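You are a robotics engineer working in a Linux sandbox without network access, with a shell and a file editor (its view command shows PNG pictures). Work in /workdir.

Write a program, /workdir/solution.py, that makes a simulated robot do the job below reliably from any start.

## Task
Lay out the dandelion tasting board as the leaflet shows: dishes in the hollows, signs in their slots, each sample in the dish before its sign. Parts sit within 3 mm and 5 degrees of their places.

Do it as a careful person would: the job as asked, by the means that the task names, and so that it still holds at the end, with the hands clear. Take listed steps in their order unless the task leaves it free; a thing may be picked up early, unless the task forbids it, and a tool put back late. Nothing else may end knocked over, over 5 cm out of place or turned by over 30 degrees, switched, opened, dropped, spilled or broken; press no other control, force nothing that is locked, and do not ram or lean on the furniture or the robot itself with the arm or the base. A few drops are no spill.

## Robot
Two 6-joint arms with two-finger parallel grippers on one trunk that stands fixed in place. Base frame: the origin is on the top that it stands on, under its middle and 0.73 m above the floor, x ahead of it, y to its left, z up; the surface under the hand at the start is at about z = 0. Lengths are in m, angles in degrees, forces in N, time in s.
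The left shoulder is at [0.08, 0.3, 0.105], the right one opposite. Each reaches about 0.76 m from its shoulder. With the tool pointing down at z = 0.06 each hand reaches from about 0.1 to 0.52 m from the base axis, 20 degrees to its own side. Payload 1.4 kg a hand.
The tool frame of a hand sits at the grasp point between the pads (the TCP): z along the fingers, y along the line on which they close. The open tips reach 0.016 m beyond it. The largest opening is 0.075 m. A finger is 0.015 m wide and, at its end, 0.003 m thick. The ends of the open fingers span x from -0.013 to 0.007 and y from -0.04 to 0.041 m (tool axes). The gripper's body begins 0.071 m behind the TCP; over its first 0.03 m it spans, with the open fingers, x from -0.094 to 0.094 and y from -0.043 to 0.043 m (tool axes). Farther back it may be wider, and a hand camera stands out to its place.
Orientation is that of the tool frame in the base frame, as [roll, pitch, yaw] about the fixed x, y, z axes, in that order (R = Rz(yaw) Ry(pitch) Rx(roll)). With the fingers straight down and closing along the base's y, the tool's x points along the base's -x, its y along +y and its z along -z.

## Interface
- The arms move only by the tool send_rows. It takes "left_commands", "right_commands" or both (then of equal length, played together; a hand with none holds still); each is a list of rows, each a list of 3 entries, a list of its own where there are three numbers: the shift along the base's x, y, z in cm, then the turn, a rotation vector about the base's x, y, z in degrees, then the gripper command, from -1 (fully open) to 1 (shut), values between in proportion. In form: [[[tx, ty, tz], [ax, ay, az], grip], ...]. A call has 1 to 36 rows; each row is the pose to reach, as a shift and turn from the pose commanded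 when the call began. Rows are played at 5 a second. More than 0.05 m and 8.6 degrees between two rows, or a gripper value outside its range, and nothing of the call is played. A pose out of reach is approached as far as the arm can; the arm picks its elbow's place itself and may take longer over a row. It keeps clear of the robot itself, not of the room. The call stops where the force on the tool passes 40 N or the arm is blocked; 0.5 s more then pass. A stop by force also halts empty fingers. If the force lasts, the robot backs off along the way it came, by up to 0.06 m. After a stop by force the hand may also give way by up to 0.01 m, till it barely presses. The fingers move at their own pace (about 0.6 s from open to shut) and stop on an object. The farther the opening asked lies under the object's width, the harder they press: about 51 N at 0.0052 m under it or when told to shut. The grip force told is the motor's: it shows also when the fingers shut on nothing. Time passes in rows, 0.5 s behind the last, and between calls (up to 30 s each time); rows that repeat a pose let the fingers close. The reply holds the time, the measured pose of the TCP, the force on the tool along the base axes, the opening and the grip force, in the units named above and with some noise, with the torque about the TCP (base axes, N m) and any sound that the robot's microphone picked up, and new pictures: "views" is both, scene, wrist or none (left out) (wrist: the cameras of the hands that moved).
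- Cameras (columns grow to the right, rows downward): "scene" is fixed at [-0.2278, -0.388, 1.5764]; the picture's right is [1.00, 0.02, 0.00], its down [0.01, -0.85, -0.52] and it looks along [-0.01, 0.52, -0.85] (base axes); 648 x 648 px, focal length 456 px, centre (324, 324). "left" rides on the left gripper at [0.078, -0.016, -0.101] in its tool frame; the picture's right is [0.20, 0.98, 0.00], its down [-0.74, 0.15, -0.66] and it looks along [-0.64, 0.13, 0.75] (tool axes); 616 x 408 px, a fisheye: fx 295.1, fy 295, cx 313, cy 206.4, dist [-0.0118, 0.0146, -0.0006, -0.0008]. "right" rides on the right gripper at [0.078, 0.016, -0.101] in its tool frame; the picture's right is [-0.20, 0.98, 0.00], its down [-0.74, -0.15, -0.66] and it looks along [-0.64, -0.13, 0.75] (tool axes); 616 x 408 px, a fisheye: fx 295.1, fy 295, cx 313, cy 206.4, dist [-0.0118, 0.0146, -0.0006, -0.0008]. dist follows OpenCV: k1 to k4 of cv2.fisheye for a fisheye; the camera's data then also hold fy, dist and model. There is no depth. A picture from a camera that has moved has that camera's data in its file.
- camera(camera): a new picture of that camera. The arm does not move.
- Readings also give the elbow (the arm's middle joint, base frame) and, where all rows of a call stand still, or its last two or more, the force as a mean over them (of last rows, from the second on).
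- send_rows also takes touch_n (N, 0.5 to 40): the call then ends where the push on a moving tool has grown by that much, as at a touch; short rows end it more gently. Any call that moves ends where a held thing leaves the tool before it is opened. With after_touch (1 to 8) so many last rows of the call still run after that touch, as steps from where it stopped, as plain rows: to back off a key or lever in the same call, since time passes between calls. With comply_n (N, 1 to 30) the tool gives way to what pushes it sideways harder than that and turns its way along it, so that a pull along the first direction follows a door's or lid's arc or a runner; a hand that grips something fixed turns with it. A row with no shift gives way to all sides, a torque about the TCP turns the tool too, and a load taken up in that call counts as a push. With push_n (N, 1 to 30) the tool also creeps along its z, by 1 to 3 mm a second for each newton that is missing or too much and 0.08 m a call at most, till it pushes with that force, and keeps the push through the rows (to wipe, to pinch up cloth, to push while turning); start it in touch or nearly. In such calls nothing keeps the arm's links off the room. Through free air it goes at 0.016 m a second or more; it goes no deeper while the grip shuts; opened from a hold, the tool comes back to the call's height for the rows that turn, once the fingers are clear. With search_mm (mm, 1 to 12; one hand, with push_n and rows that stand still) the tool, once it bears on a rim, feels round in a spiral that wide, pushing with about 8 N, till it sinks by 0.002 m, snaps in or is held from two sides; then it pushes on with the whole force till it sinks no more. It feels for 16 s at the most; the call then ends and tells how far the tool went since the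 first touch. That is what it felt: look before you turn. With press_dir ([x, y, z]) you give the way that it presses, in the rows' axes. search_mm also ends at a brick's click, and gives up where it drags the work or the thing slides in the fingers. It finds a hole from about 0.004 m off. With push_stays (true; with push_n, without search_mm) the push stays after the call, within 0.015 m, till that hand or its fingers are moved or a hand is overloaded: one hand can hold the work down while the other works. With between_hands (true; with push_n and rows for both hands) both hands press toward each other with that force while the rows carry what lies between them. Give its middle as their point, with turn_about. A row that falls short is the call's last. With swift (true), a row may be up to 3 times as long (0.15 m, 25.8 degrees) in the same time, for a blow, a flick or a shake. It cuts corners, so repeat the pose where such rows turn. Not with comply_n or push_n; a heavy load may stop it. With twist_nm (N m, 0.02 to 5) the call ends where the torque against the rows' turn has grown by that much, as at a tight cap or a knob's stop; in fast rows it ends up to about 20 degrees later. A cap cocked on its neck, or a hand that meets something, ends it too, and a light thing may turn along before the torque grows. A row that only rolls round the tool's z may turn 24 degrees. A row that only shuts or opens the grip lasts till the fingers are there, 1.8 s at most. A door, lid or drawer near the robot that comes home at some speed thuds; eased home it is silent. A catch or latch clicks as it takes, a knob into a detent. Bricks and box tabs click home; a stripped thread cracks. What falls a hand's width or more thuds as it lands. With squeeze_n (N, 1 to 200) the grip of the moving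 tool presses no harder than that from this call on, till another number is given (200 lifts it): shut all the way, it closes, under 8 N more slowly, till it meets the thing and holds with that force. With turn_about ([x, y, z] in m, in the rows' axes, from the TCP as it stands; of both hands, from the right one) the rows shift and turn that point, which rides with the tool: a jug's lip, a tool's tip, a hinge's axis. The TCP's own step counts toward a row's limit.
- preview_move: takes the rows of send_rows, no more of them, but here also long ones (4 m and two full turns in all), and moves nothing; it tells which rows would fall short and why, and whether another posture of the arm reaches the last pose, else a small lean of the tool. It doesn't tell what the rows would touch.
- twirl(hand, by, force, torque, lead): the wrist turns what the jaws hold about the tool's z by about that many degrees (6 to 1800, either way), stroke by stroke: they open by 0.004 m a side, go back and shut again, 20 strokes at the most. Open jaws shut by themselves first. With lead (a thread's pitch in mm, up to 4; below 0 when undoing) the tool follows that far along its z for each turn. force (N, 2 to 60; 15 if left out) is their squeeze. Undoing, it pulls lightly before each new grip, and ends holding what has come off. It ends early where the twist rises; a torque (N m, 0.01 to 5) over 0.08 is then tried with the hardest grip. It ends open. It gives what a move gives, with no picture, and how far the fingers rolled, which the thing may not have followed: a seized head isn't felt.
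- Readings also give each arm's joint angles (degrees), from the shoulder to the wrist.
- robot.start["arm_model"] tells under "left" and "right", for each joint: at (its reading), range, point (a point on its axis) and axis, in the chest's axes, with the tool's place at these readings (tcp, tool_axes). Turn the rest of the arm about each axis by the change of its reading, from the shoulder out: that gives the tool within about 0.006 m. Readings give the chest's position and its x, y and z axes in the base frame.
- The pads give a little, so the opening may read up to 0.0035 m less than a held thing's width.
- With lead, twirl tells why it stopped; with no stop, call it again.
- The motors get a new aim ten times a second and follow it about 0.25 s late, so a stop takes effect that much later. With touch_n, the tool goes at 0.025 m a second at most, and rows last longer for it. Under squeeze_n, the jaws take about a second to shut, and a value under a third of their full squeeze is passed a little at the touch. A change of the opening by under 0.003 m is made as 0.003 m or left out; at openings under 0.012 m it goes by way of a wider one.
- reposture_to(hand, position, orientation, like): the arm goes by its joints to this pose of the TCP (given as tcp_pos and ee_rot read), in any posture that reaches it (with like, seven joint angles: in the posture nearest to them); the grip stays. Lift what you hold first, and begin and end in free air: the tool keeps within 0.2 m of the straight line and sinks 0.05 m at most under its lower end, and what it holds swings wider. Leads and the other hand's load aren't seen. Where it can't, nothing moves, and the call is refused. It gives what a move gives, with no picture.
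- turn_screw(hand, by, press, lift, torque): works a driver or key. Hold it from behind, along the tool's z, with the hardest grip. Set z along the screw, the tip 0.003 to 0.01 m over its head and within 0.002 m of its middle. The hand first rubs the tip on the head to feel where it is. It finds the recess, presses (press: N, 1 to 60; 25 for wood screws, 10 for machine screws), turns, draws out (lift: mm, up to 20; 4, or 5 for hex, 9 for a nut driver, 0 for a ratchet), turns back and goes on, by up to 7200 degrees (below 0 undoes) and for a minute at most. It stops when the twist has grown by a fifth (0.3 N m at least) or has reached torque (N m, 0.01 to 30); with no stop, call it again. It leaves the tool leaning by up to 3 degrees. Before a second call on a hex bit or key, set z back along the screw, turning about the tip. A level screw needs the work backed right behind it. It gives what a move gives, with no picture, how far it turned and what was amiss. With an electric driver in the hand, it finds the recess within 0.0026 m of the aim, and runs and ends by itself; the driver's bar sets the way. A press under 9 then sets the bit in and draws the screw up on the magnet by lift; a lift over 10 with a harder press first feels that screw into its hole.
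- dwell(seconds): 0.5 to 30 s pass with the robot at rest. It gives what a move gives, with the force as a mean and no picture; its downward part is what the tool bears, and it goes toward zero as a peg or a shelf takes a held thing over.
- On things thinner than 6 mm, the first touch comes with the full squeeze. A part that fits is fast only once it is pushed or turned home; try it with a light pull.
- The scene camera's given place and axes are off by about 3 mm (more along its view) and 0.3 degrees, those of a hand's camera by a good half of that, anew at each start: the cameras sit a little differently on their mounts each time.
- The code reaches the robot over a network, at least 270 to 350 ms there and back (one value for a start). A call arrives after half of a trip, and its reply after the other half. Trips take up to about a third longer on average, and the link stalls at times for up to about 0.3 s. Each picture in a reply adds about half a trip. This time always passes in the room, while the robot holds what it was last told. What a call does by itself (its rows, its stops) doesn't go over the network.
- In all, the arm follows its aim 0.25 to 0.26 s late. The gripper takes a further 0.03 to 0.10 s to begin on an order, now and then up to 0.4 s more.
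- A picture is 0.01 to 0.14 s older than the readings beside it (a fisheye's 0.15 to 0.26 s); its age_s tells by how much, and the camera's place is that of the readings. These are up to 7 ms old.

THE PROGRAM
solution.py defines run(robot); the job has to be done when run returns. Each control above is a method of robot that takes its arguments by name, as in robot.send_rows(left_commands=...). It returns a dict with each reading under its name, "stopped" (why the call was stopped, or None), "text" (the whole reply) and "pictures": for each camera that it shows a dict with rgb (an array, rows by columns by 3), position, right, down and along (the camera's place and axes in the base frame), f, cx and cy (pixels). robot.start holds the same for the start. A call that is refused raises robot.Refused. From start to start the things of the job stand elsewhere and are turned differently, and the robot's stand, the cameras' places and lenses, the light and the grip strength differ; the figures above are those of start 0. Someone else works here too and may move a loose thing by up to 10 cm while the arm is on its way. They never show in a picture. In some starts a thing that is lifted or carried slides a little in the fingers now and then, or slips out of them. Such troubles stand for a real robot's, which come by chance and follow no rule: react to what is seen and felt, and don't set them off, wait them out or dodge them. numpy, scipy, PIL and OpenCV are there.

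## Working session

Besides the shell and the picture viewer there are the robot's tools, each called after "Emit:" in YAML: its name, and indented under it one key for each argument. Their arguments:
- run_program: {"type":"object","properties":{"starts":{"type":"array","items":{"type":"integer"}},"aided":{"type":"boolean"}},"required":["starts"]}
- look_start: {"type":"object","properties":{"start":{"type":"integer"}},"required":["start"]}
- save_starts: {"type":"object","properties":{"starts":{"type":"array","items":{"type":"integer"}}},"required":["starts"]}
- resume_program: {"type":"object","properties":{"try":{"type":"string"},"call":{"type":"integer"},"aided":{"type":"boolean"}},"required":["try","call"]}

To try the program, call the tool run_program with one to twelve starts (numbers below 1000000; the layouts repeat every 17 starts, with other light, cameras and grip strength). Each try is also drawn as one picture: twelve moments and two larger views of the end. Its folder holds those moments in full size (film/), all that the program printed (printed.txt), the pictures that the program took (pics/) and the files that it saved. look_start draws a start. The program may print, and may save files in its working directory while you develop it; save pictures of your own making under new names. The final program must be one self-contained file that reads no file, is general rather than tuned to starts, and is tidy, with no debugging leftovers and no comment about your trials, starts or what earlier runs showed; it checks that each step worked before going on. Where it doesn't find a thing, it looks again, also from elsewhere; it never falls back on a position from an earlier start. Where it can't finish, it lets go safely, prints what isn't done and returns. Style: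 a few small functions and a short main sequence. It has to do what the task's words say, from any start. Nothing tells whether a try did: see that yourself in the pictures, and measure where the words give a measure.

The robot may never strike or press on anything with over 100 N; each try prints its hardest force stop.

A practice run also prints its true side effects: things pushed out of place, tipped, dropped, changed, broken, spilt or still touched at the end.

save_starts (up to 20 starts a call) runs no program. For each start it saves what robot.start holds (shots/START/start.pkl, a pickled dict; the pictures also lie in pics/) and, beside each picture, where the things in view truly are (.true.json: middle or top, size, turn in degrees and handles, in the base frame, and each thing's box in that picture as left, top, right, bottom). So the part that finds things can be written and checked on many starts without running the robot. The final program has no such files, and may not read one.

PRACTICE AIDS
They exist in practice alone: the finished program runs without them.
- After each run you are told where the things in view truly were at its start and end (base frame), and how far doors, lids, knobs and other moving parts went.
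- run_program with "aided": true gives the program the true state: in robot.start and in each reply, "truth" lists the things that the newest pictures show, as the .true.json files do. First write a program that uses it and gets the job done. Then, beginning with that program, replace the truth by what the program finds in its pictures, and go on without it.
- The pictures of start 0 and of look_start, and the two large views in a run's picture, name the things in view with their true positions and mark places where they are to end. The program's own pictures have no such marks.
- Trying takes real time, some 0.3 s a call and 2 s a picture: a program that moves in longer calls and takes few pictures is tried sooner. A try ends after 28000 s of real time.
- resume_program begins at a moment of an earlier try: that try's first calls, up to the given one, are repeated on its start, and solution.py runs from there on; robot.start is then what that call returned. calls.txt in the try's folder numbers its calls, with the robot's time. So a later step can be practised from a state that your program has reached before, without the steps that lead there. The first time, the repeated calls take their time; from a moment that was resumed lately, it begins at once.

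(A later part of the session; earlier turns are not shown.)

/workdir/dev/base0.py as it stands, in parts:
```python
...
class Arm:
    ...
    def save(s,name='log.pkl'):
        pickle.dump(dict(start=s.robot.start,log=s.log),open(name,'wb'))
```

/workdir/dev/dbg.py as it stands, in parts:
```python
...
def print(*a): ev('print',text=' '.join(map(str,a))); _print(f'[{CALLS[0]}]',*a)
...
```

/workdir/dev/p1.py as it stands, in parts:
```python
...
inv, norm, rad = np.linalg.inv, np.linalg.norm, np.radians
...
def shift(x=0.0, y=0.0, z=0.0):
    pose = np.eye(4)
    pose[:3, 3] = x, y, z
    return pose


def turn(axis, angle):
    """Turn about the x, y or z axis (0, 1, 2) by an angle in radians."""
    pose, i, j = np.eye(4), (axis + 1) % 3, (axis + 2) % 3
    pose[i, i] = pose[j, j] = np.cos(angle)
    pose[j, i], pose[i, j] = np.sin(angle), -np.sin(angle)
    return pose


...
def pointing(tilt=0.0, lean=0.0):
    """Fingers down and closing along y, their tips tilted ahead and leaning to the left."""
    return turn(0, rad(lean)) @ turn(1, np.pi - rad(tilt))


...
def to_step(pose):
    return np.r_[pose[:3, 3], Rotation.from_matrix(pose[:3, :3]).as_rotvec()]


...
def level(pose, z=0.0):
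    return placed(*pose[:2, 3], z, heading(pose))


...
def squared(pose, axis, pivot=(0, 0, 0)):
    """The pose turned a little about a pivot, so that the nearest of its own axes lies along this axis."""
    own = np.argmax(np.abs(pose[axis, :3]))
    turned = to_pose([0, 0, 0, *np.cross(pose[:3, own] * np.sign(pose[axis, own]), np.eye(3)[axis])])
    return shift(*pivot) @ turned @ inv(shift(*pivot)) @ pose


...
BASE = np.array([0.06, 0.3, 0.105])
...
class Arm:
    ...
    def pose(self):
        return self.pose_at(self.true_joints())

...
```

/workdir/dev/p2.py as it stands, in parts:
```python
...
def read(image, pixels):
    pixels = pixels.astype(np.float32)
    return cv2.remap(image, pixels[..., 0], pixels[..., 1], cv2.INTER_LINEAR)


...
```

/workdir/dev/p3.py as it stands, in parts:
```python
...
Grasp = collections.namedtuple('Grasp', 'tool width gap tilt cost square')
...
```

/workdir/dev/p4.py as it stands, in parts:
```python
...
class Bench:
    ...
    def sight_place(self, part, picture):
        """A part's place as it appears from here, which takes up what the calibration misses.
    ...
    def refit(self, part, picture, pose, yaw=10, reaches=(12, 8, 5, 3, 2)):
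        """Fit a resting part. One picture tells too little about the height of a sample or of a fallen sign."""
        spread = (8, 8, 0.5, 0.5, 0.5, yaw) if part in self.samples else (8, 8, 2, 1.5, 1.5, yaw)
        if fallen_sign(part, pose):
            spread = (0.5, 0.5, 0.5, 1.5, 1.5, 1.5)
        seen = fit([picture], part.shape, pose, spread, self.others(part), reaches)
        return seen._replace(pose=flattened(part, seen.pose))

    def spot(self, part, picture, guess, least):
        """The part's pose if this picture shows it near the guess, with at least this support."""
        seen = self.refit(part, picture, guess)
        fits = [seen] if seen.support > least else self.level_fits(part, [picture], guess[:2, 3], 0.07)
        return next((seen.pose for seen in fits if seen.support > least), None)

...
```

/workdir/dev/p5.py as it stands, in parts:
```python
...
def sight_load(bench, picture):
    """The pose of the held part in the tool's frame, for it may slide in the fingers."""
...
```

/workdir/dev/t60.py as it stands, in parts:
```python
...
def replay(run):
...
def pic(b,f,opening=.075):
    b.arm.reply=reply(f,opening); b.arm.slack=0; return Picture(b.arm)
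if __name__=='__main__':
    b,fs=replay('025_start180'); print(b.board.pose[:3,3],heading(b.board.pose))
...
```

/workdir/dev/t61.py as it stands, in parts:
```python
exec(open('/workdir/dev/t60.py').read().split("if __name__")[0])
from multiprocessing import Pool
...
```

```bash
cd /workdir/runs; for s in 175 176 177; do cat 024_start$s/printed.txt; done; cat > /tmp/sheet.py <<'E'
import sys,glob
from PIL import Image, ImageDraw
run,lo,hi,out=sys.argv[1],int(sys.argv[2]),int(sys.argv[3]),sys.argv[4]
step=int(sys.argv[5]) if len(sys.argv)>5 else 1
fs=[f for f in sorted(glob.glob(f'/workdir/runs/{run}/pics/*_left.png')) if lo<=int(f[-12:-9])<=hi][::step]
w,h,n=(308,204,6) if len(fs)<=48 else (205,136,9)
W=Image.new('RGB',(w*n,h*((len(fs)+n-1)//n)))
for k,f in enumerate(fs):
    im=Image.open(f).convert('RGB').resize((w,h)); ImageDraw.Draw(im).text((3,3),f[-12:-9],fill=(255,255,0)); W.paste(im,(w*(k%n),h*(k//n)))
W.save(out); print(len(fs))
E
for r in 024_start175 024_start176 024_start177 025_start184; do echo $r; grep preview $r/calls.txt | awk '{printf "%s ", $1}'; echo; python3 - <<E
import glob
n=[int(f[-12:-9]) for f in sorted(glob.glob('/workdir/runs/$r/pics/*_left.png'))]
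print(len(n),n)
E
done
```

```text
Trying again: stopped in row 5 (left hand): the held thing left the tool; the commanded pose is now the measured one
The board is laid out.
Trying again: stopped in row 3 (left hand): the held thing left the tool; the commanded pose is now the measured one
The board is laid out.
Trying again: stopped in row 5 (left hand): the held thing left the tool; the commanded pose is now the measured one
Trying again: the dish for the lettuce does not go in
The board is laid out.
024_start175
21 22 40 41 64 65 83 84 102 103 104 120 121 140 141 159 160 179 180 199 200 222 223 224 240 241 261 262 281 282 300 301 
191 [0, 1, 3, 4, 6, 7, 9, 10, 12, 13, 15, 16, 18, 19, 21, 22, 24, 26, 29, 33, 35, 36, 39, 43, 44, 46, 47, 52, 53, 58, 59, 61, 63, 68, 69, 71, 72, 73, 75, 76, 77, 79, 80, 81, 83, 84, 89, 90, 91, 94, 97, 98, 100, 101, 105, 106, 111, 112, 113, 116, 119, 120, 121, 123, 127, 128, 134, 135, 136, 138, 142, 143, 144, 149, 153, 154, 155, 157, 161, 162, 163, 164, 165, 170, 171, 175, 176, 178, 180, 183, 184, 185, 186, 191, 192, 196, 197, 198, 201, 204, 205, 206, 207, 212, 214, 218, 219, 220, 223, 227, 228, 229, 230, 235, 236, 240, 241, 242, 243, 246, 249, 250, 251, 252, 253, 254, 255, 260, 261, 266, 267, 268, 270, 273, 275, 276, 280, 284, 285, 286, 287, 290, 294, 295, 296, 297, 301, 302, 307, 308, 309, 311, 315, 316, 317, 318, 323, 324, 328, 329, 330, 332, 335, 336, 338, 339, 343, 344, 348, 349, 350, 352, 356, 358, 359, 360, 361, 365, 366, 367, 368, 369, 370, 371, 372, 374, 375, 376, 377, 378, 379]
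024_start176
21 22 41 42 70 71 89 90 108 109 151 152 170 171 192 193 211 212 237 238 257 258 278 279 300 301 
207 [0, 1, 3, 4, 6, 7, 9, 10, 12, 13, 15, 16, 18, 19, 21, 22, 24, 26, 29, 33, 35, 36, 39, 42, 44, 45, 46, 51, 54, 59, 60, 62, 63, 65, 70, 75, 76, 78, 79, 80, 82, 83, 84, 86, 87, 88, 90, 91, 96, 97, 98, 101, 104, 105, 107, 108, 112, 113, 118, 119, 120, 122, 126, 127, 128, 129, 134, 135, 139, 141, 142, 144, 147, 148, 150, 151, 152, 153, 154, 155, 156, 158, 159, 160, 161, 162, 163, 164, 166, 167, 168, 169, 170, 171, 172, 174, 175, 176, 177, 178, 182, 184, 188, 189, 190, 192, 196, 197, 198, 199, 203, 204, 209, 210, 211, 213, 216, 218, 219, 220, 221, 222, 223, 227, 228, 233, 234, 235, 237, 240, 241, 242, 244, 248, 249, 253, 254, 255, 258, 261, 262, 263, 264, 265, 266, 267, 268, 269, 271, 272, 276, 277, 281, 282, 283, 286, 289, 290, 291, 292, 293, 297, 298, 303, 304, 305, 307, 311, 312, 313, 314, 315, 320, 321, 326, 327, 328, 330, 335, 336, 337, 338, 339, 343, 344, 348, 349, 350, 352, 357, 358, 359, 360, 364, 365, 366, 367, 368, 369, 370, 372, 373, 374, 375, 376, 377, 378]
024_start177
21 22 49 50 68 69 87 88 106 107 154 155 173 174 192 193 212 213 233 234 253 254 273 274 293 294 295 312 313 333 334 351 352 371 372 
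244 [0, 1, 3, 4, 6, 7, 9, 10, 12, 13, 15, 16, 18, 19, 21, 22, 24, 26, 29, 33, 35, 36, 39, 44, 49, 50, 52, 53, 54, 56, 57, 58, 60, 61, 62, 64, 65, 70, 71, 73, 75, 78, 80, 81, 82, 87, 88, 93, 94, 95, 98, 101, 102, 104, 105, 109, 110, 115, 116, 117, 120, 123, 124, 125, 126, 131, 132, 136, 138, 139, 141, 144, 145, 147, 148, 149, 150, 151, 152, 153, 155, 156, 157, 158, 159, 160, 161, 163, 164, 165, 166, 167, 168, 169, 171, 172, 173, 174, 175, 176, 179, 181, 182, 186, 190, 191, 193, 195, 198, 199, 200, 201, 206, 207, 211, 212, 213, 216, 219, 220, 221, 222, 226, 227, 232, 233, 234, 235, 237, 240, 242, 243, 244, 248, 249, 253, 255, 256, 258, 261, 262, 263, 264, 265, 266, 271, 272, 276, 277, 278, 280, 283, 285, 286, 287, 288, 292, 293, 297, 298, 300, 302, 305, 306, 307, 308, 309, 313, 314, 319, 320, 321, 323, 326, 327, 328, 329, 330, 335, 336, 341, 342, 343, 345, 349, 350, 352, 356, 360, 361, 362, 364, 368, 369, 371, 372, 373, 377, 378, 382, 383, 384, 386, 389, 390, 391, 393, 397, 401, 402, 403, 405, 408, 409, 410, 411, 412, 414, 418, 422, 423, 424, 425, 427, 431, 432, 434, 435, 436, 437, 441, 442, 443, 444, 445, 446, 447, 448, 449, 450, 451, 452, 454, 455]
025_start184
21 22 41 42 47 48 66 67 87 88 108 109 129 130 150 151 169 170 191 192 212 213 231 232 254 255 
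164 [0, 1, 3, 4, 6, 7, 9, 10, 12, 13, 15, 16, 18, 19, 21, 22, 24, 26, 29, 33, 35, 36, 39, 42, 44, 45, 47, 48, 53, 54, 59, 62, 66, 68, 69, 71, 75, 76, 78, 79, 84, 85, 91, 92, 93, 96, 101, 102, 103, 104, 109, 110, 115, 116, 117, 118, 119, 122, 125, 126, 128, 129, 133, 134, 139, 140, 141, 143, 147, 148, 149, 150, 152, 153, 157, 158, 163, 164, 165, 167, 170, 172, 173, 174, 175, 176, 180, 182, 186, 187, 188, 190, 194, 195, 196, 197, 201, 203, 207, 208, 209, 210, 212, 217, 218, 219, 220, 221, 226, 227, 232, 233, 234, 237, 240, 241, 242, 243, 244, 248, 250, 254, 255, 256, 258, 261, 263, 264, 265, 269, 270, 274, 276, 277, 279, 283, 284, 285, 286, 289, 294, 295, 299, 300, 301, 303, 307, 309, 310, 311, 315, 316, 317, 318, 319, 320, 321, 323, 324, 325, 326, 327, 328, 329]
```

```bash
cd /tmp; python3 sheet.py 024_start175 79 157 /tmp/a.png; python3 sheet.py 024_start176 134 200 /tmp/b.png; python3 sheet.py 024_start177 131 200 /tmp/c.png;  python3 sheet.py 025_start184 53 80 /tmp/d.png; python3 sheet.py 024_start175 255 315 /tmp/e.png
```

```text
37
44
46
12
27
```

View /tmp/a.png

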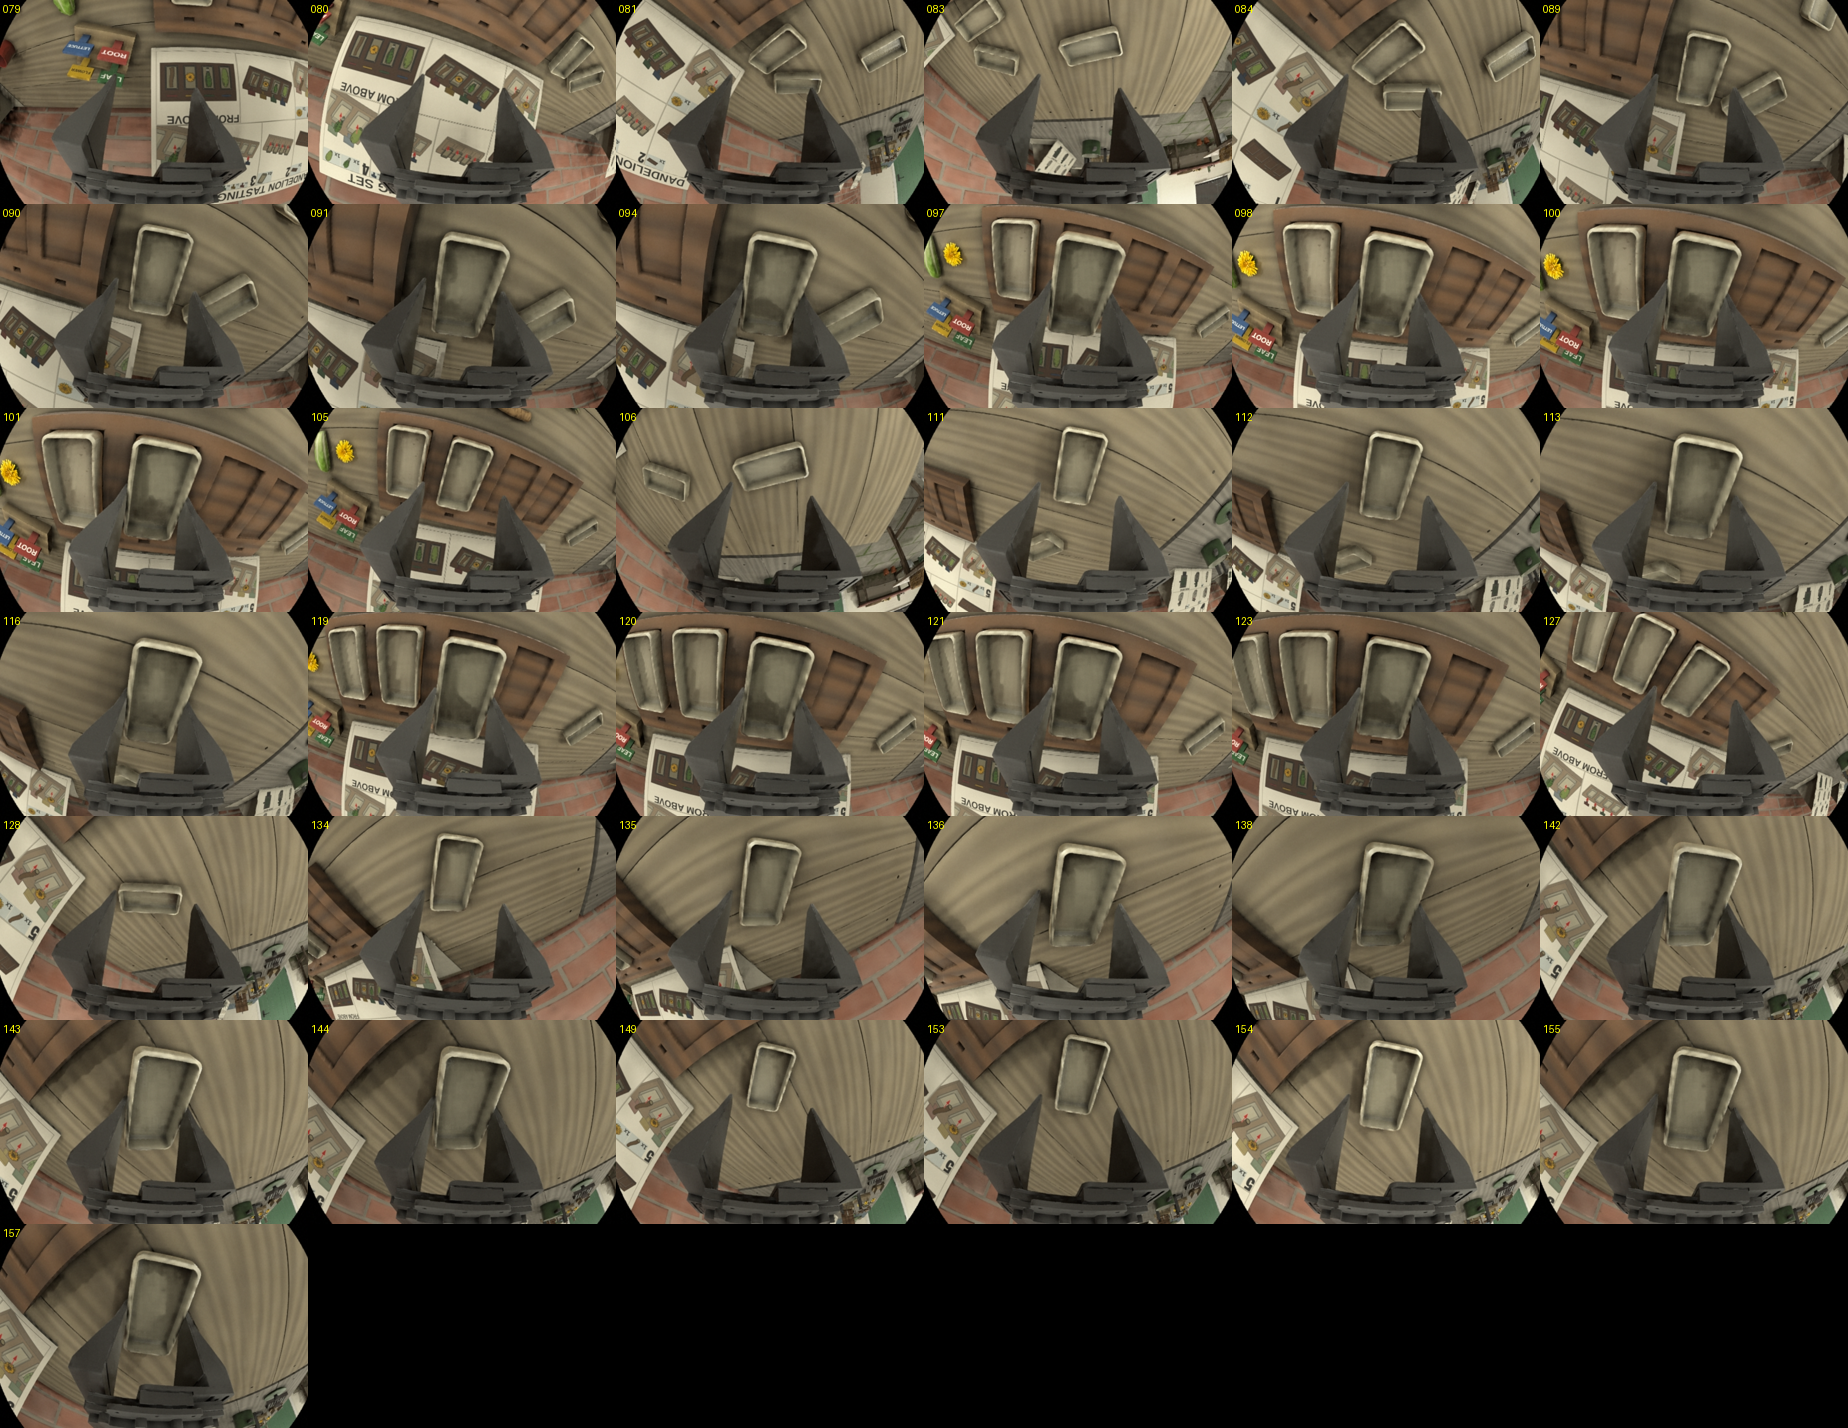

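View /tmp/b.png

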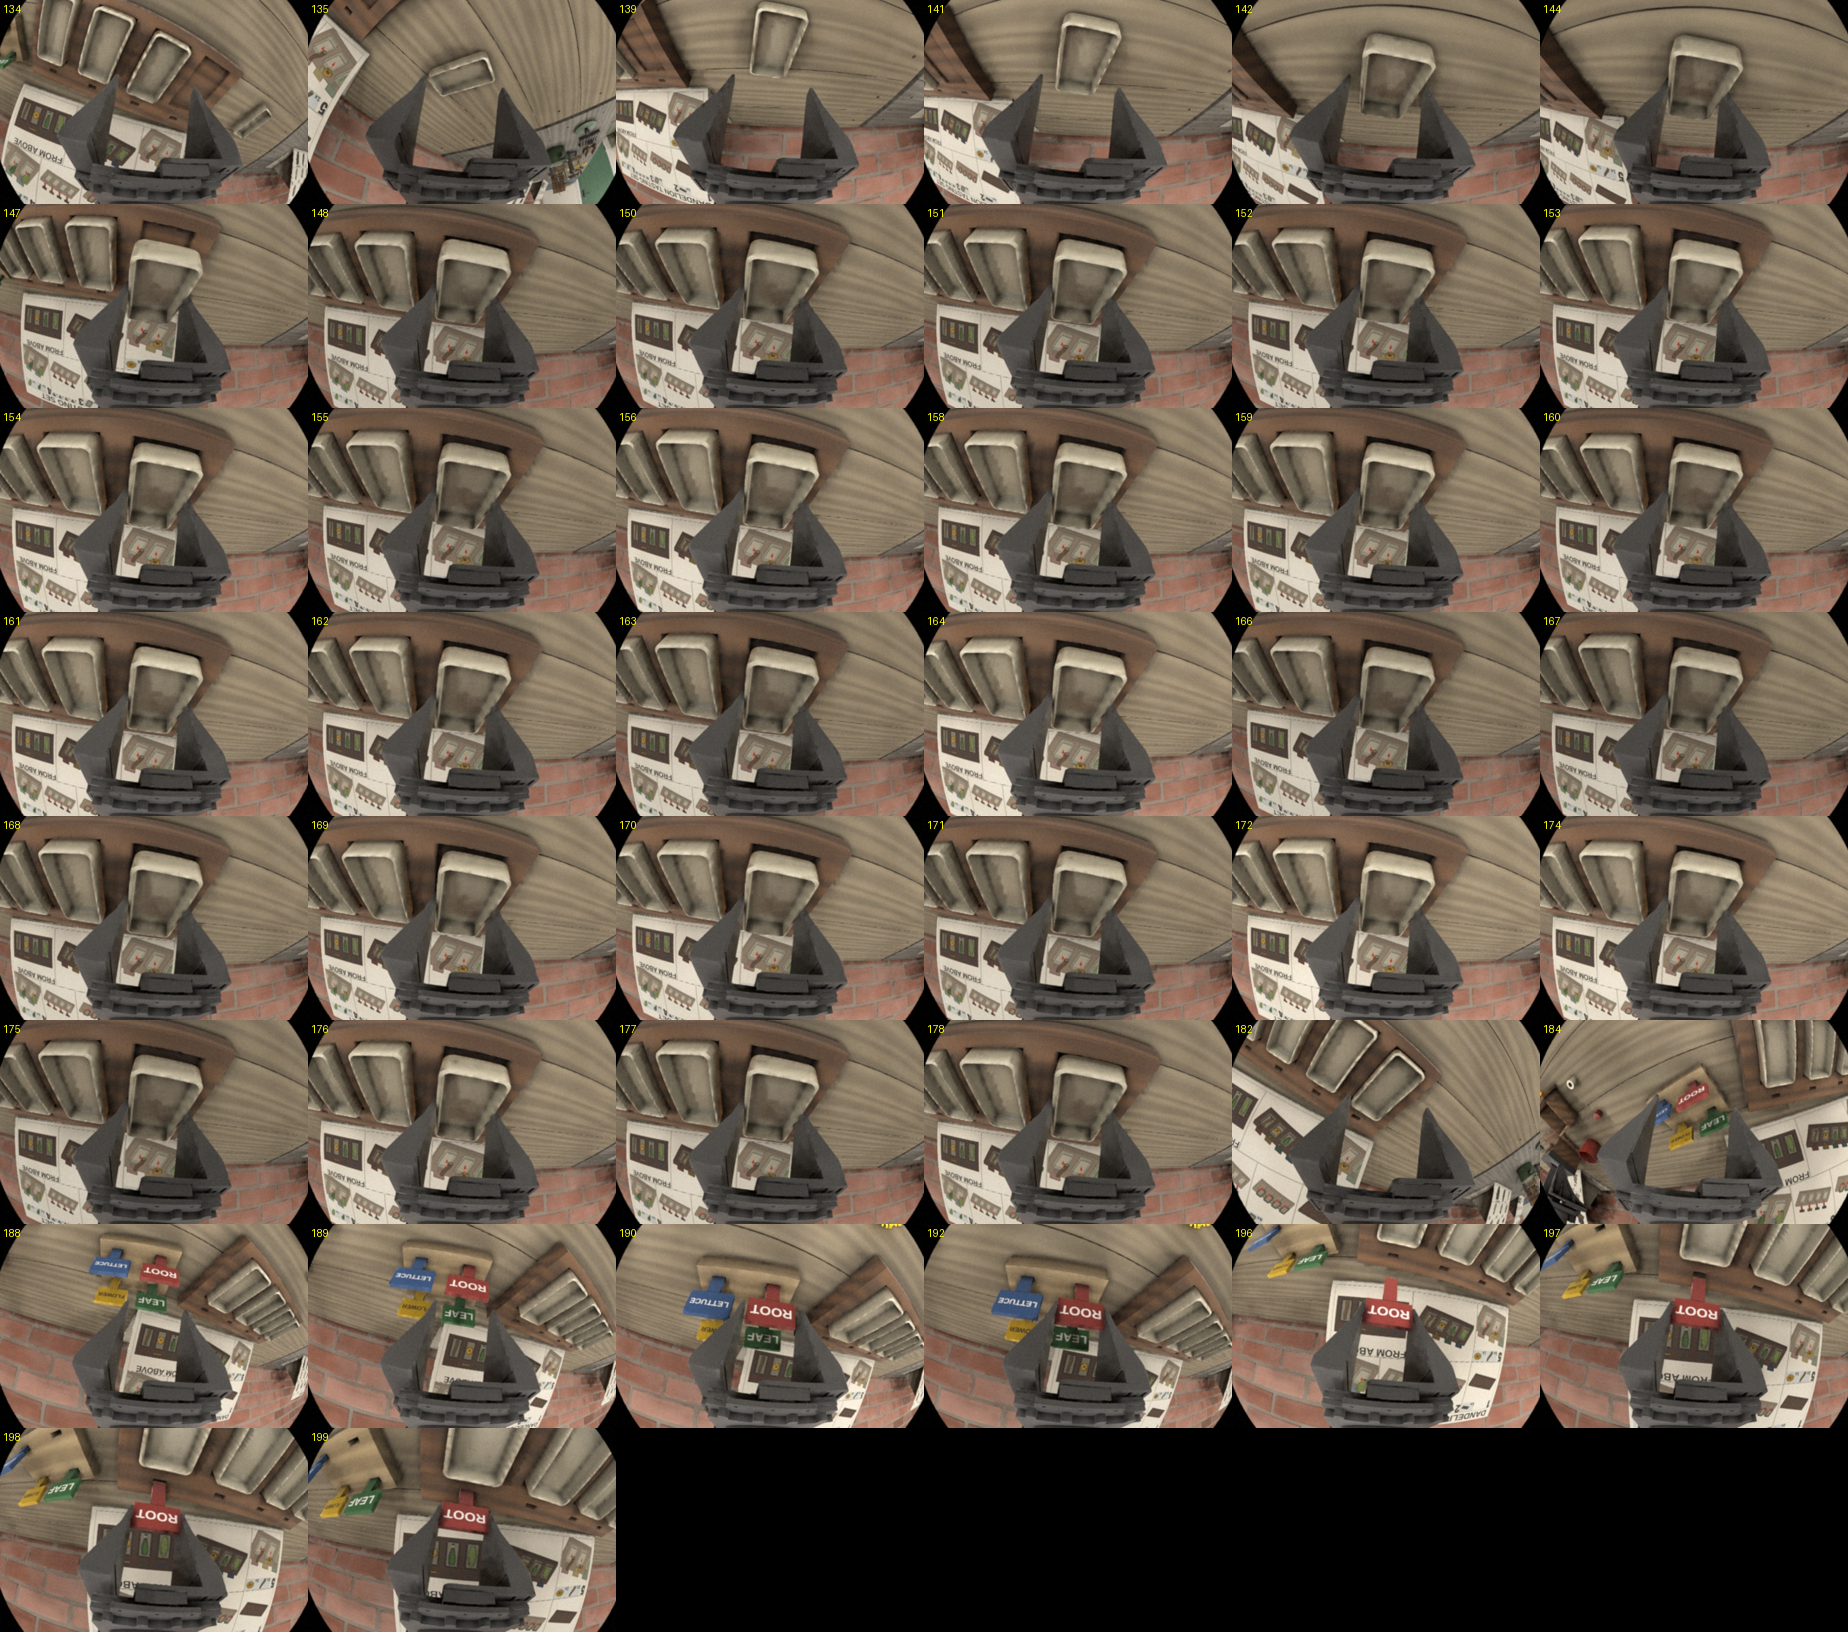

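View /tmp/c.png

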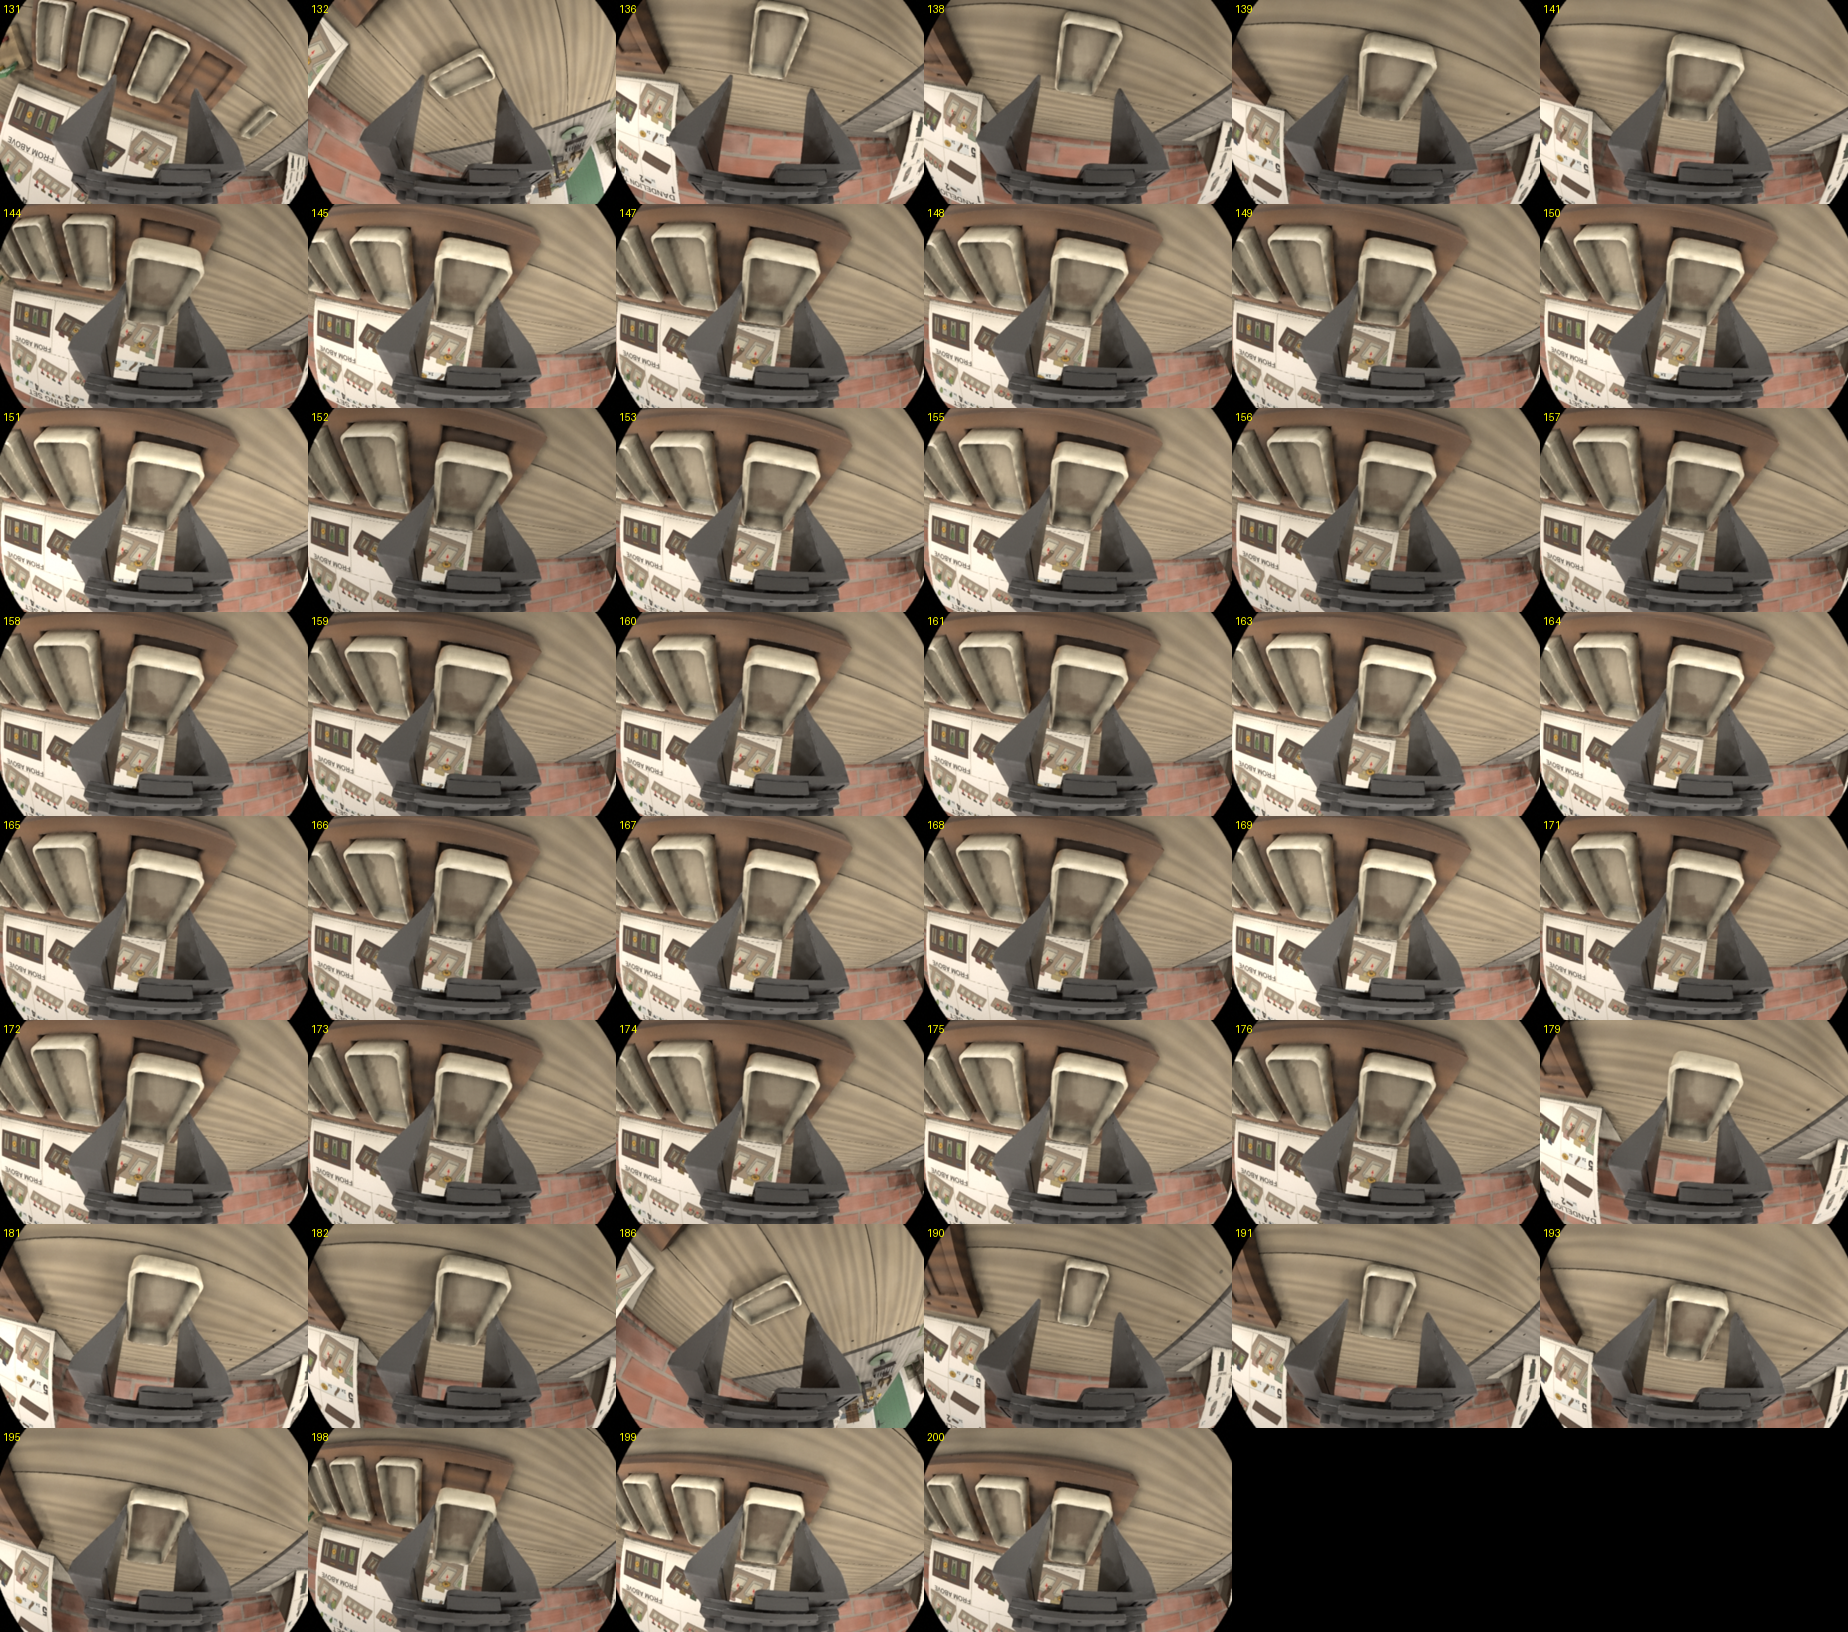

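```bash
cd /workdir/dev; cat > t62.py <<'E'
exec(open('/workdir/dev/t60.py').read().split("if __name__")[0])
np.set_printoptions(suppress=True,precision=1,linewidth=200)
U=np.array([1e3,1e3,1e3,57.3,57.3,57.3])
def go(run,n0,n1,ns):
    b,fs=replay(run); arm=b.arm; F=lambda n:f'/workdir/runs/{run}/pics/{n:03d}_left.png'
    part=b.dishes[3]
    far=max(b.dishes,key=lambda d:norm(d.pose[:2,3]-BASE[:2])).pose
    for d in b.dishes[:3]: d.pose=b.board.pose@d.place
    P=pic(b,F(n0),.07); t=arm.pose()
    part.pose=far
    part.pose=b.spot(part,P,level(t@shift(z=.01)),.6)
    if (inv(t)@part.pose)[0,0]>0: part.pose=part.pose@turn(2,np.pi)
    s=b.refit(part,P,part.pose,2); part.pose=s.pose
    print('table pose',to_step(part.pose)*U,s.support)
    P=pic(b,F(n1),.051); b.load=part; b.held=squared(inv(arm.pose())@part.pose,1); b.grasp=Grasp(None,.052,.07,30,0,True); arm.gap=0
    print('tool in part',to_step(inv(b.held)@inv(pointing()))*U)
    for n in [n1]+ns:
        try: P=pic(b,F(n),.051)
        except FileNotFoundError: continue
        h=sight_load(b,P); d=to_step(inv(b.held)@h)*U
        if n==n1: print(n,'held change',d); continue
        pl=b.sight_place(part,P); print(n,'held change',d,'dish in place',to_step(inv(pl)@arm.pose()@h)*U,'place vs board',(to_step(inv(b.board.pose@part.place)@pl)*U)[2:5], 'toolz %.1f'%(arm.pose()[2,3]*1e3))
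    return b
if __name__=='__main__':
    go('024_start176',142,144,list(range(147,179)))
    go('024_start177',139,141,list(range(144,177)))
E
python3 t62.py
```

```text
table pose [425.6 647.1   4.2  -1.5  -2.9 -12.4] 0.7760416666666666
tool in part [ -6.8  -1.6  23.9   0.  -17.    0. ]
144 held change [ 0.5 -1.2  0.4 -0.5 -0.4  0.4]
147 held change [ 0.3 -1.1  0.8 -0.3 -0.6  0.4] dish in place [-4.7 -1.3 46.3 -1.  -0.6  0.5] place vs board [ 0.8  0.  -0.2] toolz 90.2
148 held change [-1.  -1.2 -1.7 -0.2  2.6  0. ] dish in place [-6.1 -2.2 10.8  0.   3.4 -0.1] place vs board [ 0.3 -0.1  0. ] toolz 56.8
150 held change [-0.2 -2.1  0.  -0.9  0.5 -1. ] dish in place [ 2.7 -0.4 10.1 -0.5 -1.9 -1.4] place vs board [ 0.5 -0.1 -0.1] toolz 54.2
151 held change [-0.2 -2.5  0.5 -1.2  0.1 -1.3] dish in place [-2.3 -0.7 10.1 -0.5 -0.6 -0.1] place vs board [ 0.4  0.1 -0. ] toolz 53.8
152 held change [-0.1 -2.1  0.  -0.9  0.5 -1. ] dish in place [-1.  -1.7 10.6 -0.6 -2.3 -0.9] place vs board [ 0.1 -0.1 -0. ] toolz 54.2
153 held change [-0.1 -2.3  0.4 -1.   0.1 -1.1] dish in place [-0.   0.7 11.  -0.3 -0.4 -0.5] place vs board [ 0.   0.1 -0. ] toolz 54.4
154 held change [ 0.1 -2.2  0.3 -1.  -1.2 -1.1] dish in place [-0.1  0.2  7.7 -0.1 -2.7  0.1] place vs board [-0.2  0.   0. ] toolz 50.9
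155 held change [-0.  -2.  -0.2 -0.8 -0.7 -0.9] dish in place [ 4.9 -0.3  9.  -0.7 -3.2 -1.2] place vs board [ 0.8 -0.1 -0.2] toolz 53.6
156 held change [-1.  -1.3 -1.7 -0.4  1.3 -0.1] dish in place [1.7 0.7 7.7 0.1 1.7 0.7] place vs board [ 0.4  0.  -0.1] toolz 53.7
158 held change [-0.  -2.1 -0.1 -0.8 -0.7 -1.1] dish in place [ 2.3 -0.4 10.7 -0.3 -1.9 -0.9] place vs board [ 0.6 -0.  -0.1] toolz 55.2
159 held change [-0.8 -1.4 -1.6 -0.4  1.  -0.2] dish in place [1.8 0.7 5.7 0.3 0.5 0.6] place vs board [ 0.2  0.  -0. ] toolz 51.4
160 held change [ 0.1 -2.1 -0.  -0.9 -1.  -1. ] dish in place [ 0.7 -0.4 10.5 -0.6 -3.4 -1.4] place vs board [ 0.6 -0.  -0.1] toolz 54.7
161 held change [-0.7 -1.3 -1.6 -0.3  0.9 -0.1] dish in place [-4.3 -0.   7.8  0.3  1.6  1.2] place vs board [0.4 0.  0. ] toolz 53.7
162 held change [ 0.1 -2.1 -0.1 -0.9 -1.  -1. ] dish in place [-2.3 -1.2 10.2 -0.7 -1.8 -0.6] place vs board [ 0.3  0.  -0. ] toolz 54.4
163 held change [-0.9 -1.3 -1.7 -0.4  1.1 -0.1] dish in place [-1.6  1.3  8.   0.4  1.9  0.9] place vs board [ 0.3  0.1 -0. ] toolz 53.9
164 held change [-0.  -2.2  0.2 -0.9 -0.7 -1.1] dish in place [-0.2  1.1  7.9  0.5 -2.2 -0.9] place vs board [ 0.1  0.  -0. ] toolz 51.6
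166 held change [-0.2 -2.  -0.1 -0.8 -0.3 -0.9] dish in place [ 2.1  1.3 10.3 -0.4 -2.7 -0.9] place vs board [ 0.7 -0.1 -0.1] toolz 54.7
167 held change [ 0.1 -2.4  0.6 -1.2 -1.1 -1.3] dish in place [ 3.3  0.7 10.2 -0.3 -0.8 -0.9] place vs board [ 0.2 -0.1 -0.1] toolz 53.8
168 held change [-0.9 -1.3 -1.6 -0.3  1.5 -0.1] dish in place [-2.1  2.6  8.   0.9  2.1  1.2] place vs board [ 0.3  0.  -0. ] toolz 53.9
169 held change [-0.2 -2.3  0.5 -0.8 -0.4 -1.1] dish in place [ 3.2  3.   8.2  0.6 -2.4 -0.9] place vs board [-0.1 -0.2 -0.1] toolz 51.3
170 held change [-0.1 -2.1  0.1 -0.7 -0.2 -1. ] dish in place [ 2.5 -2.1 10.4 -0.6 -2.6 -1.5] place vs board [ 0.7 -0.  -0.2] toolz 54.6
171 held change [-0.9 -1.2 -1.5 -0.2  1.8 -0.1] dish in place [-3.2 -1.5  7.3  0.3  1.8  1.3] place vs board [ 0.4  0.  -0. ] toolz 53.1
172 held change [-0.1 -2.1  0.1 -0.8 -0.2 -1.1] dish in place [ 3.9 -2.   9.7 -0.5 -1.7 -1.4] place vs board [ 0.9  0.1 -0.1] toolz 54.3
174 held change [-0.8 -1.2 -1.6 -0.3  1.4 -0.1] dish in place [ 1.2 -0.9  4.8  0.4  0.7  0.7] place vs board [ 0.3  0.  -0. ] toolz 50.5
175 held change [-0.1 -1.8 -0.4 -0.7 -0.3 -0.7] dish in place [ 5.8 -0.4 10.1 -0.4 -2.9 -1. ] place vs board [ 0.4 -0.1 -0.2] toolz 54.4
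176 held change [ 0.1 -2.3  0.4 -1.  -1.2 -1.2] dish in place [ 3.  -1.3  9.9 -0.5 -0.9 -0.8] place vs board [ 0.4 -0.  -0.1] toolz 53.8
177 held change [-1.  -1.3 -1.6 -0.2  1.4 -0.1] dish in place [1.8 0.9 8.1 0.7 2.2 1.2] place vs board [ 0.4  0.  -0. ] toolz 54.1
178 held change [-1.5 -1.4 -1.  -0.3  0.9 -0.3] dish in place [-0.6 -0.5  1.8  0.  -0.4 -0.1] place vs board [ 0.  -0.1 -0. ] toolz 46.6
table pose [401.3 671.6   2.7  -1.   -2.5   1.2] 0.7225130890052356
tool in part [ -7.8  -1.2  24.5   0.  -17.3  -0. ]
141 held change [-0.6 -1.6  1.4 -0.5 -0.6 -0.7]
144 held change [-2.1 -0.9 -0.2 -0.   1.9 -0. ] dish in place [-6.7 -1.4 46.4 -0.4  1.9  0.1] place vs board [ 0.6  0.  -0.1] toolz 91.5
145 held change [-1.3 -2.   2.1 -1.1 -0.6 -1.2] dish in place [-7.  -1.6 15.7 -1.3 -1.8 -0.7] place vs board [ 0.5  0.1 -0.1] toolz 58.3
147 held change [-2.5 -0.7 -0.2 -0.2  2.2  0.2] dish in place [-1.7  0.9  9.3  0.7  2.7  1.3] place vs board [ 0.2  0.1 -0. ] toolz 54.1
148 held change [-1.2 -2.   2.1 -1.1 -0.7 -1.2] dish in place [ 1.2 -2.8 10.3 -0.3 -2.7 -1.7] place vs board [-0.5 -0.2 -0. ] toolz 52.0
149 held change [-2.3 -0.7 -0.2 -0.1  2.1  0.2] dish in place [-4.6  0.3  7.7  0.3  2.3  1.7] place vs board [ 0.3  0.1 -0.1] toolz 52.7
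150 held change [-1.1 -2.1  2.2 -1.2 -0.9 -1.2] dish in place [ 0.4 -1.9 12.1 -0.7 -3.1 -1.4] place vs board [-0.7 -0.2 -0. ] toolz 53.4
151 held change [-1.  -2.   2.1 -1.  -1.4 -1.2] dish in place [ 2.  -2.1  9.8 -0.3 -2.7  0.1] place vs board [-0.6 -0.   0.1] toolz 51.4
152 held change [-2.3 -0.8 -0.2 -0.   1.5  0.2] dish in place [7.5 0.7 8.5 1.1 1.6 1.1] place vs board [ 0.3 -0.  -0.1] toolz 53.5
153 held change [-2.2 -0.7 -0.2  0.   1.4  0.2] dish in place [-1.7  0.4  7.8  0.2  0.1  0.2] place vs board [ 0.2 -0.1 -0.1] toolz 52.5
155 held change [-2.1 -0.8 -0.2 -0.   1.3  0.2] dish in place [ 0.5 -0.4  7.5 -0.2  0.1 -0. ] place vs board [-0.1 -0.1 -0. ] toolz 51.9
156 held change [-0.9 -2.1  2.2 -1.3 -1.5 -1.2] dish in place [ 6.3 -2.  10.  -1.4 -2.5 -1.7] place vs board [ 0.8 -0.1 -0.3] toolz 53.0
157 held change [-1.9 -0.9 -0.  -0.1  0.6  0. ] dish in place [ 4.8 -0.1  6.7  0.7 -0.   1. ] place vs board [-0.1 -0.  -0.2] toolz 51.0
158 held change [-2.2 -0.8 -0.2 -0.   0.9  0. ] dish in place [ 4.  -0.1  7.6  1.1  1.2  0.5] place vs board [ 0.4  0.  -0.2] toolz 52.7
159 held change [-1.7 -0.9  0.1 -0.2  0.3  0. ] dish in place [-4.8  0.7  9.5  0.1 -0.8  0.7] place vs board [ 0.2 -0.1 -0. ] toolz 53.9
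160 held change [-2.2 -0.8 -0.2 -0.2  0.9  0. ] dish in place [-4.8 -0.3  8.3 -0.2  0.7 -0. ] place vs board [ 0.4  0.1 -0.1] toolz 53.3
161 held change [-0.9 -1.9  2.1 -1.1 -2.1 -1. ] dish in place [-1.2 -0.7 11.3 -1.  -3.  -1. ] place vs board [ 0.1  0.1 -0. ] toolz 53.6
163 held change [-1.6 -0.8 -0.1 -0.1 -0.3  0.1] dish in place [-3.7  1.7  6.6  0.8  1.2  1.2] place vs board [ 0.   0.3 -0. ] toolz 51.3
164 held change [-1.6 -0.8 -0.1 -0.2 -0.3  0.1] dish in place [-3.1  1.6  7.2  0.7  0.7  1.4] place vs board [ 0.2  0.1 -0.1] toolz 52.0
165 held change [-1.3 -0.9  0.2 -0.3 -0.9 -0. ] dish in place [ 7.3  1.4  8.6  0.1 -0.6 -0.6] place vs board [ 0.4 -0.  -0.2] toolz 53.2
166 held change [-1.6 -0.8 -0.  -0.1 -0.4  0.1] dish in place [-4.3  2.3  9.4  0.1 -0.2  0.4] place vs board [ 0.5  0.1 -0.1] toolz 54.4
167 held change [-1.5 -0.8 -0.  -0.2 -0.4  0.1] dish in place [-0.3  0.6  9.3 -0.1 -0.3  0.2] place vs board [ 0.2  0.1 -0. ] toolz 54.0
168 held change [-2.2 -1.   0.2 -0.4 -0.2  0. ] dish in place [ 1.9  0.3  6.1 -0.4 -1.   0.4] place vs board [-0.2 -0.  -0. ] toolz 50.1
169 held change [-1.4 -0.9  0.  -0.1 -0.7 -0. ] dish in place [ 5.4 -1.   7.3  0.9 -0.3  0.7] place vs board [ 0.6 -0.  -0.2] toolz 52.4
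171 held change [-0.6 -1.9  2.  -1.1 -3.  -1. ] dish in place [ 9.4 -1.6  8.2 -0.5 -3.3 -1.8] place vs board [-0.1 -0.1 -0.2] toolz 50.5
172 held change [-0.9 -1.5  1.2 -0.7 -2.  -0.7] dish in place [ 9.4 -0.1  8.5  0.7 -1.9  0.2] place vs board [ 0.2 -0.1 -0. ] toolz 51.9
173 held change [-1.7 -0.9 -0.1 -0.2 -0.4  0. ] dish in place [ 2.1 -0.2  8.3  0.2  0.9  0.1] place vs board [ 0.4  0.  -0.1] toolz 53.5
174 held change [-2.  -0.9  0.2 -0.4 -1.1 -0. ] dish in place [ 4.7  0.   4.9 -0.  -1.8 -0.1] place vs board [-0.2 -0.1 -0.1] toolz 48.9
175 held change [-1.6 -0.8 -0.1 -0.2 -1.2  0. ] dish in place [-3.6  0.2  7.   0.7 -0.5  1.1] place vs board [ 0.5  0.1 -0.1] toolz 52.1
176 held change [-1.9 -0.9  0.3 -0.3 -1.3 -0. ] dish in place [-2.7  0.1  5.1  0.1 -0.6  0. ] place vs board [-0.2 -0.  -0. ] toolz 49.1
```

```bash
cd /workdir/runs; for r in 024_* 025_*; do python3 - <<E
L=[l.split() for l in open('$r/calls.txt') if l[0].isdigit()]
p=[int(l[0]) for l in L if 'preview_move' in l]; s=[a for a in p if a-1 not in p]; e=[a for a in p if a+1 not in p]
print('$r',[b-a-1 for a,b in zip(e,s[1:]+[len(L)-12])])
E
done
cd /tmp; python3 - <<E
from PIL import Image
W=Image.new('RGB',(1800,1200))
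for k,(r,n) in enumerate([('024_start176',144),('024_start176',153),('024_start176',163),('024_start177',141),('024_start177',150),('024_start177',155)]):
    W.paste(Image.open(f'/workdir/runs/{r}/pics/{n:03d}_left.png').crop((230,40,430,260)).resize((600,600),Image.LANCZOS),(600*(k%3),600*(k//3)))
W.save('/tmp/z.png')
E
```

```text
024_start170 [17, 19, 17, 22, 17, 17, 18, 19, 16, 18, 18, 19, 17]
024_start171 [17, 17, 17, 18, 16, 18, 17, 17, 19, 17, 19, 17, 18, 15]
024_start172 [17, 17, 17, 6, 39, 18, 17, 20, 17, 17, 19, 19, 22, 16]
024_start173 [17, 18, 17, 17, 17, 20, 21, 17, 20, 18, 19, 19, 17]
024_start174 [17, 18, 17, 16, 17, 18, 19, 17, 17, 19, 18, 19, 18]
024_start175 [17, 22, 17, 17, 15, 18, 17, 18, 18, 21, 15, 19, 18, 17, 17]
024_start176 [18, 27, 17, 17, 41, 17, 20, 17, 24, 18, 19, 20, 16]
024_start177 [26, 17, 17, 17, 46, 17, 17, 18, 19, 18, 18, 18, 16, 19, 16, 18, 19]
024_start178 [17, 17, 17, 29, 18, 17, 20, 18, 1, 1, 1, 17, 19, 18, 16, 18, 17]
024_start179 [17, 20, 18, 31, 17, 17, 19, 17, 15, 18, 18, 18, 19, 19]
025_start180 [18, 18, 17, 17, 17, 17, 18, 19, 19, 18, 18, 19, 18, 16, 15]
025_start181 [17, 19, 31, 18, 19, 20, 17, 17, 19, 16, 19, 17, 19, 17, 18]
025_start182 [17, 18, 17, 32, 20, 18, 28, 18, 18, 17, 15, 18, 16, 15]
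025_start183 [17, 20, 17, 17, 18, 17, 19, 20, 21, 16, 20, 17, 18, 16]
025_start184 [18, 4, 17, 19, 19, 19, 19, 17, 20, 19, 17, 21, 16]
025_start185 [17, 18, 20, 17, 17, 17, 17, 17, 19, 18, 20, 19, 19, 15]
025_start186 [19, 17, 18, 18, 18, 20, 18, 18, 22, 19, 20, 17, 18, 16]
025_start187 [18, 17, 17, 19, 22, 20, 20, 20, 29, 18, 17, 19, 17]
025_start188 [18, 17, 17, 19, 20, 17, 19, 19, 18, 20, 17, 18, 18]
025_start189 [17, 17, 17, 32, 18, 19, 19, 19, 18, 18, 18, 17]
```

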